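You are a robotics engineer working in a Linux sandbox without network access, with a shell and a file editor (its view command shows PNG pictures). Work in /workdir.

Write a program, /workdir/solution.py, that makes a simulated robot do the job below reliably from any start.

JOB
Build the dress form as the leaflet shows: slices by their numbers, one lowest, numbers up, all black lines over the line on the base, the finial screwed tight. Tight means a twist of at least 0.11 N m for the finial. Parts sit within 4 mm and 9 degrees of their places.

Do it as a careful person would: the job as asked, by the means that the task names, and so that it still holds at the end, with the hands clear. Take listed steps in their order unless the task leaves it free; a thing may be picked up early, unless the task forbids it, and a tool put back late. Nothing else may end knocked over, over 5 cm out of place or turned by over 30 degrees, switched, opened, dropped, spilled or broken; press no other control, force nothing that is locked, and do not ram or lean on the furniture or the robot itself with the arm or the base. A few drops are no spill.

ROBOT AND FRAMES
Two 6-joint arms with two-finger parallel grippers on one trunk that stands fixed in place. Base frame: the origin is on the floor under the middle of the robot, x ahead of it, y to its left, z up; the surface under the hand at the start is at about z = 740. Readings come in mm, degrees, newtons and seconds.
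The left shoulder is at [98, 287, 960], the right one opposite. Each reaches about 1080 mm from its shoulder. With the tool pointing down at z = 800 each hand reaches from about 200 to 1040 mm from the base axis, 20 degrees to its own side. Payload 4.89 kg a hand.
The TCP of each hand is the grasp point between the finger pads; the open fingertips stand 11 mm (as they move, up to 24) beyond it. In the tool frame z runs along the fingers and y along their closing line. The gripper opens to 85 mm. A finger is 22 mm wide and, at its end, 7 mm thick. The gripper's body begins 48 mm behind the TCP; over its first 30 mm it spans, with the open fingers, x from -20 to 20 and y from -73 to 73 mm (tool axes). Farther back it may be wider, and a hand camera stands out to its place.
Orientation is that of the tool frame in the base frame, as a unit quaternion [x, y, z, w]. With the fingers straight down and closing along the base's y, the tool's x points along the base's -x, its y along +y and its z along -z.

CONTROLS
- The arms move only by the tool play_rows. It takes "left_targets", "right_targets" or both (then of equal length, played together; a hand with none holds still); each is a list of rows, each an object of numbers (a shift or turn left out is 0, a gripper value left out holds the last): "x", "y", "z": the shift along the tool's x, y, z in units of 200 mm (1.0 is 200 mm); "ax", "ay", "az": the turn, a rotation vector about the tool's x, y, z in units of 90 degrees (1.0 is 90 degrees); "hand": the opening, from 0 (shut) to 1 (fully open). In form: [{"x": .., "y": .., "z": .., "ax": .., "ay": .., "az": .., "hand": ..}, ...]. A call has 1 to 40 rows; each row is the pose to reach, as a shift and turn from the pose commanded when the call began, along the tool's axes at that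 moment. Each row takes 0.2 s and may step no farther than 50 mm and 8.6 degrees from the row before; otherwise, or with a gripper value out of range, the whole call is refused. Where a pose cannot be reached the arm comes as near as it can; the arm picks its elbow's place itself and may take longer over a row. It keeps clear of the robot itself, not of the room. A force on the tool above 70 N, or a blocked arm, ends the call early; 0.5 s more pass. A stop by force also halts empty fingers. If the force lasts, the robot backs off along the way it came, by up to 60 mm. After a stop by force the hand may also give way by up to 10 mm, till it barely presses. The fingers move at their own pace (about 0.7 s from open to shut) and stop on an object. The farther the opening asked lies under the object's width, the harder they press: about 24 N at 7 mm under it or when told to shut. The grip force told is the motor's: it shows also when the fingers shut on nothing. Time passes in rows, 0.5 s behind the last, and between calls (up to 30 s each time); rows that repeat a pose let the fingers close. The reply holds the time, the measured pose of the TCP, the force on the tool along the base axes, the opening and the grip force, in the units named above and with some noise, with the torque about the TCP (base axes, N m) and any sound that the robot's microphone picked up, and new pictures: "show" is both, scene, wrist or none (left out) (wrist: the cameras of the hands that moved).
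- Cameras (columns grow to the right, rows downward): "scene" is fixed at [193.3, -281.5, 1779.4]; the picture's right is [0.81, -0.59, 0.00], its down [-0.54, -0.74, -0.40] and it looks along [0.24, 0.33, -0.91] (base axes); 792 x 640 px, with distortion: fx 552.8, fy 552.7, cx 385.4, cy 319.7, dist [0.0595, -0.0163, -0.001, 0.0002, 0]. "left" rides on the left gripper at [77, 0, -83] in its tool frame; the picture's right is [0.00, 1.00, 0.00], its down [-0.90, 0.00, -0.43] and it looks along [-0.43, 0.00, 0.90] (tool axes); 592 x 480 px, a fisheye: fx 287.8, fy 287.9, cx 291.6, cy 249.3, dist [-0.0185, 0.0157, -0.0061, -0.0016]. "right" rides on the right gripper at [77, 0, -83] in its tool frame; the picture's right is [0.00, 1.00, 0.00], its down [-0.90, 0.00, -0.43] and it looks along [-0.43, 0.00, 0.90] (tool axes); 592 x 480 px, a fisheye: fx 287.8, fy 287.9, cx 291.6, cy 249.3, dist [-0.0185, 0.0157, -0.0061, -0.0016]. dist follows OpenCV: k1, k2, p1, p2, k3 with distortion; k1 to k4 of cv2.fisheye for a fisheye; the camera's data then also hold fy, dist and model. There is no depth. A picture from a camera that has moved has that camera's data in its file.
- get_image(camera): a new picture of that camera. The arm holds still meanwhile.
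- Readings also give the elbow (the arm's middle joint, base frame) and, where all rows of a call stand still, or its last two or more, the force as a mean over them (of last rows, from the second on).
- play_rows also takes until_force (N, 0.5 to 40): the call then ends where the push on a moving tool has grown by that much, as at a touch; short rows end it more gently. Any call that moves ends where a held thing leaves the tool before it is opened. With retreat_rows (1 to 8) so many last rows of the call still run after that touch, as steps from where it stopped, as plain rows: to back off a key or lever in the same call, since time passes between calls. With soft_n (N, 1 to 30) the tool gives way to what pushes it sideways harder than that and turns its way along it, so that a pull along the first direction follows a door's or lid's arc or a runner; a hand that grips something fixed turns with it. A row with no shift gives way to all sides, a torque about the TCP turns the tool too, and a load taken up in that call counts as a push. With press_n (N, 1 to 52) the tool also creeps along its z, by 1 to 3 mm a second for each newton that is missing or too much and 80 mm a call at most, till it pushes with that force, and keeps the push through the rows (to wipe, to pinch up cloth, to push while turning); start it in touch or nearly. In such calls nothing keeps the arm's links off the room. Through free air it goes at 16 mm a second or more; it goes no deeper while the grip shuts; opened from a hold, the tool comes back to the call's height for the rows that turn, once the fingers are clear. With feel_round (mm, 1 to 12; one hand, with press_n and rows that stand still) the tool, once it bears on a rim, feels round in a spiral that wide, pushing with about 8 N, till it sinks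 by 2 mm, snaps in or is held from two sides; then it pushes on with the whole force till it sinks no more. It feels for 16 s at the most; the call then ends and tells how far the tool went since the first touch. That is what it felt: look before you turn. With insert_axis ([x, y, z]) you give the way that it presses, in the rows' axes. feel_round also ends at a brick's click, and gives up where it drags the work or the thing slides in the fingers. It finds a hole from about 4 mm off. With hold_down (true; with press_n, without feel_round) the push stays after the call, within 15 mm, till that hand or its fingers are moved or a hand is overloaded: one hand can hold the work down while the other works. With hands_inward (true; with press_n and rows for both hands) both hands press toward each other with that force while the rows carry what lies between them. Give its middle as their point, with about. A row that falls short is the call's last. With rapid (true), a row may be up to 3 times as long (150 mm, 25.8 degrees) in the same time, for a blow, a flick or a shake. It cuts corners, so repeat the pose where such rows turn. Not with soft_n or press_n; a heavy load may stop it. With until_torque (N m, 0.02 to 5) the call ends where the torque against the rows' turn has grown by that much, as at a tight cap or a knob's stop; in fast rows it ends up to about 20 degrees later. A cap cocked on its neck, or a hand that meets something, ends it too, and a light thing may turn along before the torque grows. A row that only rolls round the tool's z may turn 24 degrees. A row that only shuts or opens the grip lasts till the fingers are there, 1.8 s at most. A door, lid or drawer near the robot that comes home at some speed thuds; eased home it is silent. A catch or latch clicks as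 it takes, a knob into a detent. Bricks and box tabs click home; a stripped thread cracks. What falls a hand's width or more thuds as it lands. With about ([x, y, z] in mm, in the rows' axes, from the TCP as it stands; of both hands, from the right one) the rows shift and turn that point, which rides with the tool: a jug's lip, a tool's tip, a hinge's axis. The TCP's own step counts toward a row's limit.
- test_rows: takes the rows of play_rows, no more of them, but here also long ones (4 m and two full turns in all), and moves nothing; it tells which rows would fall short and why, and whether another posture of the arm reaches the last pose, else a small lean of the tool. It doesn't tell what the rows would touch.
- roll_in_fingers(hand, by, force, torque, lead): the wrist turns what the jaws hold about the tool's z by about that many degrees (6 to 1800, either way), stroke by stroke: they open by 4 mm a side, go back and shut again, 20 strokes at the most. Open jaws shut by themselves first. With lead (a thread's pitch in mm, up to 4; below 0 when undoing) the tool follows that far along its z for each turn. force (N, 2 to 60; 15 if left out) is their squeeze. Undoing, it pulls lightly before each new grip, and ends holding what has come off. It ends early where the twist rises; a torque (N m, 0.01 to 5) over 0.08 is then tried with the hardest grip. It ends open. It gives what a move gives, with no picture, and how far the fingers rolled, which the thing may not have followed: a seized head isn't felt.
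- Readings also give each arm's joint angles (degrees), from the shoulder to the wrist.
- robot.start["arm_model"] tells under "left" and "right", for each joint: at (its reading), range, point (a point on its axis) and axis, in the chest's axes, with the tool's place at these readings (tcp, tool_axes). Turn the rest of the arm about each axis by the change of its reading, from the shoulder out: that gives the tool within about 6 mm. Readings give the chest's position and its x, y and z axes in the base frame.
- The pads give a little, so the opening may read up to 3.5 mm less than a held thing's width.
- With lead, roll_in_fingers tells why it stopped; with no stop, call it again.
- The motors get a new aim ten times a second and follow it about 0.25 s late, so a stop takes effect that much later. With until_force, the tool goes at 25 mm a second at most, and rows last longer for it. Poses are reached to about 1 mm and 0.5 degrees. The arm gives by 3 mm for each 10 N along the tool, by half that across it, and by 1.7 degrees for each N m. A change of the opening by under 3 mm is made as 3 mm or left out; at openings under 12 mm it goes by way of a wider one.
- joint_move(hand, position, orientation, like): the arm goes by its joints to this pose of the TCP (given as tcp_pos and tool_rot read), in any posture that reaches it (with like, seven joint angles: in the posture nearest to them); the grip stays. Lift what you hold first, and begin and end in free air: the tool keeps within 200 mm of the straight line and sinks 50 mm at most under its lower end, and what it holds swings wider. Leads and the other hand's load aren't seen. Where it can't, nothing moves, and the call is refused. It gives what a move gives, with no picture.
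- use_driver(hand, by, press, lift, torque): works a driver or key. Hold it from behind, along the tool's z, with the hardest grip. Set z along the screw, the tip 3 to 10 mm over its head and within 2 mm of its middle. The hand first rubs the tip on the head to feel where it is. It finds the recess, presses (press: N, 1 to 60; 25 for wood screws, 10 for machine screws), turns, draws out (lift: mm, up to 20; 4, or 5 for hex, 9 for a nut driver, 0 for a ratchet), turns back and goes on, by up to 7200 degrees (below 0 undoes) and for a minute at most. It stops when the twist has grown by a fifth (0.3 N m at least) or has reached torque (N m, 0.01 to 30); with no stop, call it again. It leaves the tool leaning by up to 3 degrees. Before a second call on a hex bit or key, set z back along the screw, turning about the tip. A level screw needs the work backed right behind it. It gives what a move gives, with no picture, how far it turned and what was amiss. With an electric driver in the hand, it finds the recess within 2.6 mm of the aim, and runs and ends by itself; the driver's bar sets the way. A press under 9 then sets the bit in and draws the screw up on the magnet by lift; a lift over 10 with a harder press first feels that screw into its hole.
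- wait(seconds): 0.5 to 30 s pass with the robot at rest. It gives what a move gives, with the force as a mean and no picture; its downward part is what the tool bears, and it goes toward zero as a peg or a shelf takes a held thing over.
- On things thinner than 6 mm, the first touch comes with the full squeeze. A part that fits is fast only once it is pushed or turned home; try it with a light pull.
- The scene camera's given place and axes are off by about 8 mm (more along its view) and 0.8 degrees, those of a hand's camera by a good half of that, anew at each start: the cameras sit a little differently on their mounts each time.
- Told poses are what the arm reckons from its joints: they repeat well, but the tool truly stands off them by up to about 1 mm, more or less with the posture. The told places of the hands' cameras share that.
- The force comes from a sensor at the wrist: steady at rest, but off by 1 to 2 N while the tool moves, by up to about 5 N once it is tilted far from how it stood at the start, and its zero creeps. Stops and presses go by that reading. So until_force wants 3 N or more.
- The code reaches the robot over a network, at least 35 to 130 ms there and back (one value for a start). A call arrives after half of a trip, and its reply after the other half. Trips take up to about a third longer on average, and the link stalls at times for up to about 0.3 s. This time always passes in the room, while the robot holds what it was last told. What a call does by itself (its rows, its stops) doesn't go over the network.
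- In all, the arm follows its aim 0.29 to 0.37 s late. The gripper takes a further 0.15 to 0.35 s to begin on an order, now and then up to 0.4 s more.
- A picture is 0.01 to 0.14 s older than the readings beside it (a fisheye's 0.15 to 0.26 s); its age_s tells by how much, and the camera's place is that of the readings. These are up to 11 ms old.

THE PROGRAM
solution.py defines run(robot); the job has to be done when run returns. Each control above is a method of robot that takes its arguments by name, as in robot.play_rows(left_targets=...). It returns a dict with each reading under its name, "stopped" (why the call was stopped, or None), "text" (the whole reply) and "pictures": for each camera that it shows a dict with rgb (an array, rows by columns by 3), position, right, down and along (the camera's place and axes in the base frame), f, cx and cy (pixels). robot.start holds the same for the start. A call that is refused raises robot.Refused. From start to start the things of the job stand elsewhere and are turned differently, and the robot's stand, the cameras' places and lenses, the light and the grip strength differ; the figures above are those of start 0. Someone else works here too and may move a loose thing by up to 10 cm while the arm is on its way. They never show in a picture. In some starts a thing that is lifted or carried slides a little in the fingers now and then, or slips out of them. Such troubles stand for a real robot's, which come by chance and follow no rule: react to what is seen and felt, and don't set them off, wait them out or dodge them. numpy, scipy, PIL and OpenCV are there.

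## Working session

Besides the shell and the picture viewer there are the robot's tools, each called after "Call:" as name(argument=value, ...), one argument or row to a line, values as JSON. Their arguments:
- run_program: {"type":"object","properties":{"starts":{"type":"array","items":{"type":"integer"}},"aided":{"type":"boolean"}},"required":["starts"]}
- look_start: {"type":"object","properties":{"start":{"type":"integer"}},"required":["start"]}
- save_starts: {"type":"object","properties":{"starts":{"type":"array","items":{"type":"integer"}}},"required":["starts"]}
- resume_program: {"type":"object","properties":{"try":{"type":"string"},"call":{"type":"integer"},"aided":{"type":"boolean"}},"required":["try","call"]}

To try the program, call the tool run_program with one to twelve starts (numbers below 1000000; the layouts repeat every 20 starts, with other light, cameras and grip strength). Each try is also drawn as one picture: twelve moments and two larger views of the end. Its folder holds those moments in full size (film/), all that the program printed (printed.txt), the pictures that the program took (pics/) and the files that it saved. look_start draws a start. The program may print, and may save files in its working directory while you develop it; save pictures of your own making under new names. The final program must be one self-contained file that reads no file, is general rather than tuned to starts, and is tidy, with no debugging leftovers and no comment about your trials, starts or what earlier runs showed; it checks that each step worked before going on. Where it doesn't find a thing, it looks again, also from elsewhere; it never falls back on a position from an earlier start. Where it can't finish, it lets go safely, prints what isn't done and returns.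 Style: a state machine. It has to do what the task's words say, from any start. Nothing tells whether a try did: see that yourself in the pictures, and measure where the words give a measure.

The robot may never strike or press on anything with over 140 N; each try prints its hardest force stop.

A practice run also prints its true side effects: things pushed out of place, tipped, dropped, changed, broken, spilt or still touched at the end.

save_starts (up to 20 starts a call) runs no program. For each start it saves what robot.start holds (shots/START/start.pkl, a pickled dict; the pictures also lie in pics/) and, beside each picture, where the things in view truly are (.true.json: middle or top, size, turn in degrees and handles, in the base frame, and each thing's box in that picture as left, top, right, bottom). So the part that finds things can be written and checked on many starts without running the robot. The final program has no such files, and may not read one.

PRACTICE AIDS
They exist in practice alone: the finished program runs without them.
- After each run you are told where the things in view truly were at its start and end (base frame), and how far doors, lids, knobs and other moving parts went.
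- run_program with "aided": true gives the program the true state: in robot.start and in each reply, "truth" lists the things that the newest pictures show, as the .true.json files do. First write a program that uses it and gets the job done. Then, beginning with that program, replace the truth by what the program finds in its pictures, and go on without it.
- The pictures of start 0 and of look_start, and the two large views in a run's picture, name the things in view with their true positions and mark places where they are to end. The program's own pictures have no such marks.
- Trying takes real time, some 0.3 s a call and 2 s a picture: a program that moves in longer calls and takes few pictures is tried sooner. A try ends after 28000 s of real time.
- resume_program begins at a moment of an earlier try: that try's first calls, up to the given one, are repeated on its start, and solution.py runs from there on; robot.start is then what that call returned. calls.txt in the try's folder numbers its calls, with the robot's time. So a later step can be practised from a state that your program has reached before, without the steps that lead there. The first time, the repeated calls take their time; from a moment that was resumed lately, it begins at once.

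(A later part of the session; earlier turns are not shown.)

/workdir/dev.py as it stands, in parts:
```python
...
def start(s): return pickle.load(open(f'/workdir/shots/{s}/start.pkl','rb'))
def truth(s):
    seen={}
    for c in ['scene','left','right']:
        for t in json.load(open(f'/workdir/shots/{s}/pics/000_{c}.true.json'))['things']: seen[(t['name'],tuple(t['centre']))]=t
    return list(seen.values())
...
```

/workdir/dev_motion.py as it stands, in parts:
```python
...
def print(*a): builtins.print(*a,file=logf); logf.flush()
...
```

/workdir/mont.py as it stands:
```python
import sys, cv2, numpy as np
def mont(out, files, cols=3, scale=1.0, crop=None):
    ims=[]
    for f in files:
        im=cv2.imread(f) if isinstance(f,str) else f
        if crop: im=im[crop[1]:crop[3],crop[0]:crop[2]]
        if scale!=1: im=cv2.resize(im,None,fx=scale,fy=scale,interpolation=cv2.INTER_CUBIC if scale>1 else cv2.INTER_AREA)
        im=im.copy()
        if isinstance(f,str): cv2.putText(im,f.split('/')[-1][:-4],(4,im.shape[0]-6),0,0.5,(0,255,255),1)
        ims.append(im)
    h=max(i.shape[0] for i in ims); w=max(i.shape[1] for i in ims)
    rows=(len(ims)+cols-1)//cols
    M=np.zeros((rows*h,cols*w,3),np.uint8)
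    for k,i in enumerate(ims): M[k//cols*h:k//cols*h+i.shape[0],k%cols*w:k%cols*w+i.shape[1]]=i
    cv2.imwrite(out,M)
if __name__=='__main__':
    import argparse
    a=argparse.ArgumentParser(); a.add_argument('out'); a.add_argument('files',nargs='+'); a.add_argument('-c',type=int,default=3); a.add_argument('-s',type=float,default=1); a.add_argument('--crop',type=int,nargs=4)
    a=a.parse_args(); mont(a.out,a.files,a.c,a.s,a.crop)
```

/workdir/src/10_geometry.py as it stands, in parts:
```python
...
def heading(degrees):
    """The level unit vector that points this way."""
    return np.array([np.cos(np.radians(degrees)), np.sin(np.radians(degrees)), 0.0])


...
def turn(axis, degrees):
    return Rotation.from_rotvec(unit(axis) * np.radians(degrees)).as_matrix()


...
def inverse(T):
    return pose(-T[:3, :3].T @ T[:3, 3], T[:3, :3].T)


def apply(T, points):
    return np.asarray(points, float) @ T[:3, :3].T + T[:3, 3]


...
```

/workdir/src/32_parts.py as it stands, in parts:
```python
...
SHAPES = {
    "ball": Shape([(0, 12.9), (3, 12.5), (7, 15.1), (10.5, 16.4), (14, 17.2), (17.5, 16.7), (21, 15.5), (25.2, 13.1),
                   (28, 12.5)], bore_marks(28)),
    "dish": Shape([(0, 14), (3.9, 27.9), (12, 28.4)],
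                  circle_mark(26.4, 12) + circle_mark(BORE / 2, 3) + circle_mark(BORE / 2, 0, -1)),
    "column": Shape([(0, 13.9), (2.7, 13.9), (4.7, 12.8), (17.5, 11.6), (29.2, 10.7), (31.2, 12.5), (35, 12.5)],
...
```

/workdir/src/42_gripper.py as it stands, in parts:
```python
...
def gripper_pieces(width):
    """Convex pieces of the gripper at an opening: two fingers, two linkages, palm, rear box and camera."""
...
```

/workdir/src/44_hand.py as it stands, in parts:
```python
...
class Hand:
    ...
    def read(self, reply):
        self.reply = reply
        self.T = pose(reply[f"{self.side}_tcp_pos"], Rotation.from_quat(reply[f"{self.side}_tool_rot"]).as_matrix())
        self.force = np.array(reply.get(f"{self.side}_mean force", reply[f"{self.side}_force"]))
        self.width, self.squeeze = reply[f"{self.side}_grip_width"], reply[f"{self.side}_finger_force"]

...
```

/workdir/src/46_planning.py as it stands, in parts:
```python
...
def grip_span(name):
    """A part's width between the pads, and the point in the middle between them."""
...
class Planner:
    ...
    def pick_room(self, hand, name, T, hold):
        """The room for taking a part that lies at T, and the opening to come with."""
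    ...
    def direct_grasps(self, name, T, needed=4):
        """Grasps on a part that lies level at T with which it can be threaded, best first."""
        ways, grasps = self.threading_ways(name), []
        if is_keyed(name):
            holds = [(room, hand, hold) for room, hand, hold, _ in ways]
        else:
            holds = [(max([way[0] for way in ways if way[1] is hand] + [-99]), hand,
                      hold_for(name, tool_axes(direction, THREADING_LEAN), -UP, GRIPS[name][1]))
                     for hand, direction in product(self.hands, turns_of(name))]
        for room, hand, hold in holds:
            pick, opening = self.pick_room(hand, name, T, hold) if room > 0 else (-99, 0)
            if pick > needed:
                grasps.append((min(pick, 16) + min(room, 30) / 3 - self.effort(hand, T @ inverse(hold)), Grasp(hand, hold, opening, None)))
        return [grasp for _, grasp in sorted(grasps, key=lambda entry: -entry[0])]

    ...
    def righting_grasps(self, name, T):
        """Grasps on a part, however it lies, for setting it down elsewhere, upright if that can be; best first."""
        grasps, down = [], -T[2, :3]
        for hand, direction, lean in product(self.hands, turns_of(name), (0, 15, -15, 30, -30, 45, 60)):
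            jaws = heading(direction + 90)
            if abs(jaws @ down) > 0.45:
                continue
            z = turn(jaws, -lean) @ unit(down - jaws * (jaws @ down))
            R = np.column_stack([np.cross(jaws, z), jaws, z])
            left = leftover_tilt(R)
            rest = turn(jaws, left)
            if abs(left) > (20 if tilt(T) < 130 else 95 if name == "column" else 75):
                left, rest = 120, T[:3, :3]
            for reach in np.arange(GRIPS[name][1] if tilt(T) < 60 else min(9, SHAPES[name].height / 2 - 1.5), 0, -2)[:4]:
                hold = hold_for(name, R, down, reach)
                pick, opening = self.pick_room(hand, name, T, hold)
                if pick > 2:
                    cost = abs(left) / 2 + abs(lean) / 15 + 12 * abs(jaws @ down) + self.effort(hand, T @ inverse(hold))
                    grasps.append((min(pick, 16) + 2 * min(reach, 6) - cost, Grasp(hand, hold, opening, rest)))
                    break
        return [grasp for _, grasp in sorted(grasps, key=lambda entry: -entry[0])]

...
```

```bash
cd /workdir; python3 - <<'E'
s=open('src/46_planning.py').read()
s=s.replace("jaws = heading(direction + 90)","jaws = heading(direction - 90)").replace("z = turn(jaws, -lean) @","z = turn(jaws, lean) @").replace("rest = turn(jaws, left)","rest = turn(jaws, -left)")
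s=s.replace('''                pick, opening = self.pick_room(hand, name, T, hold)
                if pick > 2:''','''                pick, opening = self.pick_room(hand, name, T, hold)
                gripper = apply(inverse(hold), np.concatenate(gripper_pieces(round(grip_span(name)[0]))))
                if pick > 2 and (gripper @ rest[2]).min() > (SHAPES[name].wall @ rest[2]).min() + 0.5:''')
open('src/46_planning.py','w').write(s)
E
export OMP_NUM_THREADS=1; (python3 t12.py 1 2 0 > tmp/o1 2>&1 & python3 t12.py  10 11 14 > tmp/o2 2>&1; wait); cat tmp/o1 tmp/o2
```

```text
1 11 -58 ball:r-98/62 dish:l-78/65 column:l-78/66 [r17>0 13] plate:r122/67 1:r122/67 2:r122/67 [r9>0 22] 3:r122/67 4:l-58/23 5:l-58/23 6:r-58/43 7:l-58/23 8:r-58/43 9:l-58/23 10:r-58/43 [l9>0 6] 11:r122/67 12:l-58/23 [l33>0 16] neck:r142/88 cap:r142/88
2 12 -89 ball:r-29/39 dish:l-149/64 column:l-149/74 plate:r91/46 [r9>0 39] 1:r-89/15 [l0>0 45] 2:l-89/47 [r0>0 15] 3:l-89/47 4:l-89/47 [l13>0 39] 5:l-89/47!R2 6:r-89/13 7:l-89/47 [r0>0 30] 8:r91/46 9:l-89/47 10:r-89/13 11:l-89/47 [l0>0 15] 12:r91/46 [l36>0 20] neck:r151/84 cap:r151/85
0 11 10 ball:r90/45 [l12>0 3] dish:l-110/51 column:l10/59 plate:r10/32 [r0>0 15] 1:r10/32 2:l10/60 [r9>0 6] 3:l10/60 4:l10/60 5:l10/60 6:r10/32 7:l10/60 8:r10/32 9:l-170/49 10:r10/32 11:l10/60 12:l-170/49 [l23>0 36] neck:l-150/89 cap:r150/74
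10 11 -169 ball:r111/59 dish:l-89/52 [l93>93 15] [r93>16 48] column:r131/75 plate:l11/29 [r9>0 22] 1:l11/27 2:l11/26 [r0>0 15] 3:l11/26 [l0>0 0] 4:l11/26 [l15>0 41] 5:l11/27 [r0>0 30] 6:l11/27 7:l11/27 [r0>0 0] 8:l11/29 9:l11/30 [r0>0 30] 10:l11/30 11:l11/27 12:l11/25 neck:l-129/55 cap:r131/78
slice 7 right [325.41 354.11 771.43 -92.65 -95.23 -48.23] [ 52.68  59.09  91.8  198.91  59.05 155.17] 4.350422520451573 [4, 4, 5, 13, 34, 7, -7, -4, -27, -55]
11 15 144 ball:r-36/40 dish:l-136/61 [l90>90 0] [r90>13 62]!R1 column:r144/71 plate:r144/77 1:r144/79 2:r-36/40 3:r144/79 [l0>0 0] 4:r144/79 5:r-36/40 6:r144/79 7:r-36/40!R1 8:r144/79 [l0>0 0] 9:r-36/40 10:r144/79 [l0>0 0] 11:r-36/40 [l0>0 0] 12:r-36/40 neck:l-156/74 cap:r144/79
14 9 -99 [r17>0 17] ball:l20/36 dish:l-59/52 column:l20/59 plate:r80/50 [r11>0 41] 1:l-99/46 2:l-99/46 3:r80/50 4:l-99/46 5:l-99/46 6:r80/50 [l0>0 0] 7:l-99/46 8:r80/50 9:l-99/46 10:l-99/46 11:l-99/46 [l12>0 5] 12:l-99/46 neck:l20/59 cap:r-20/58
```

```bash
cd /workdir; python3 - <<'E'
from dev import *
for s in range(20):
    st=start(s); print(s,np.round(st['pictures']['scene']['position']),st['left_tcp_pos'],st['right_tcp_pos'],st['left_tool_rot'],st['chest position'],truth(s)[0]['centre'][:2])
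E
```

```text
0 [ 193. -282. 1779.] [630.0, 443.8, 1021.3] [596.1, -163.0, 1069.5] [0.0, 1.0, 0.0, 0.0] [-0.0, -0.1, 960.2] [508.0, 43.0]
1 [-1.300e+01 -1.000e+00  2.143e+03] [552.6, 94.1, 1096.6] [464.8, -370.7, 1058.2] [-0.001, 1.0, 0.0, 0.001] [0.1, 0.1, 959.9] [493.0, -96.0]
2 [ 171.  -69. 1857.] [700.0, 387.7, 1028.6] [533.8, -172.0, 1072.9] [0.001, 1.0, 0.0, 0.0] [0.2, -0.0, 960.1] [437.0, -11.0]
3 [  87.  770. 1141.] [541.7, 144.2, 1045.4] [487.0, -377.9, 1021.8] [0.0, 1.0, -0.001, -0.001] [-0.0, -0.1, 959.9] [489.0, -95.0]
4 [ 141.   60. 1814.] [598.5, 101.0, 1037.9] [520.0, -441.7, 1010.3] [-0.001, 1.0, 0.0, 0.0] [-0.1, -0.0, 959.9] [464.0, -147.0]
5 [ 170.  -92. 1860.] [548.2, 118.3, 1036.8] [616.0, -308.4, 1030.0] [0.0, 1.0, 0.0, 0.0] [-0.2, -0.0, 960.0] [432.0, -73.0]
6 [ 310.  -43. 1835.] [598.0, 181.1, 1091.8] [574.9, -361.5, 1067.4] [0.001, 1.0, 0.0, 0.001] [0.1, -0.1, 960.1] [716.0, -65.0]
7 [ 263.  166. 1864.] [562.9, 300.7, 1073.9] [616.5, -200.0, 1081.8] [0.0, 1.0, 0.0, 0.0] [-0.0, 0.1, 959.9] [577.0, -3.0]
8 [ 116.  -16. 1823.] [528.3, 188.4, 1093.6] [508.6, -358.4, 1074.4] [-0.001, 1.0, 0.0, 0.0] [-0.1, -0.1, 960.0] [466.0, -74.0]
9 [ 378.  -44. 1847.] [513.6, 224.7, 1001.6] [676.7, -418.3, 1086.8] [0.0, 1.0, 0.0, 0.0] [0.1, -0.1, 959.9] [670.0, -77.0]
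10 [ 184.   21. 1811.] [649.7, 124.6, 1005.2] [652.2, -382.7, 1039.5] [-0.001, 1.0, 0.0, 0.0] [0.1, 0.2, 959.9] [571.0, -117.0]
11 [  98.  643. 1455.] [607.9, 202.7, 1075.3] [621.0, -241.4, 1078.4] [-0.001, 1.0, -0.001, -0.001] [0.1, -0.1, 960.1] [490.0, -22.0]
12 [ 265.   -7. 1853.] [534.0, 169.4, 1050.2] [526.1, -193.8, 1041.1] [0.0, 1.0, -0.001, 0.0] [-0.0, 0.0, 959.9] [531.0, -79.0]
13 [ 274.  -25. 1796.] [537.8, 157.4, 1069.0] [498.8, -256.0, 1053.9] [0.0, 1.0, 0.0, 0.001] [0.1, -0.1, 960.1] [677.0, -21.0]
14 [ 496.  313. 1810.] [525.9, 194.5, 1017.7] [572.5, -248.3, 1025.6] [0.0, 1.0, 0.001, 0.0] [-0.1, -0.1, 959.9] [693.0, 12.0]
15 [ 158.   27. 1820.] [542.8, 139.6, 1064.4] [666.5, -405.7, 1006.8] [0.0, 1.0, 0.0, 0.0] [0.0, 0.1, 960.2] [458.0, -28.0]
16 [ 212.  989. 1692.] [536.2, 162.9, 1055.9] [615.8, -289.7, 1049.6] [0.0, 1.0, 0.0, 0.0] [-0.0, 0.0, 960.1] [536.0, -52.0]
17 [ 420.    9. 1837.] [556.9, 232.1, 1001.9] [693.4, -315.9, 1023.8] [-0.001, 1.0, 0.0, 0.0] [0.1, 0.1, 959.9] [679.0, -19.0]
18 [ 198.  149. 1824.] [538.8, 154.7, 1036.1] [728.7, -314.4, 995.2] [0.0, 1.0, 0.0, 0.0] [-0.0, 0.0, 960.2] [436.0, -52.0]
19 [  42.  133. 2149.] [557.2, 62.5, 1056.0] [515.7, -412.3, 1082.0] [-0.001, 1.0, 0.0, 0.0] [0.0, -0.1, 960.1] [479.0, -56.0]
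```

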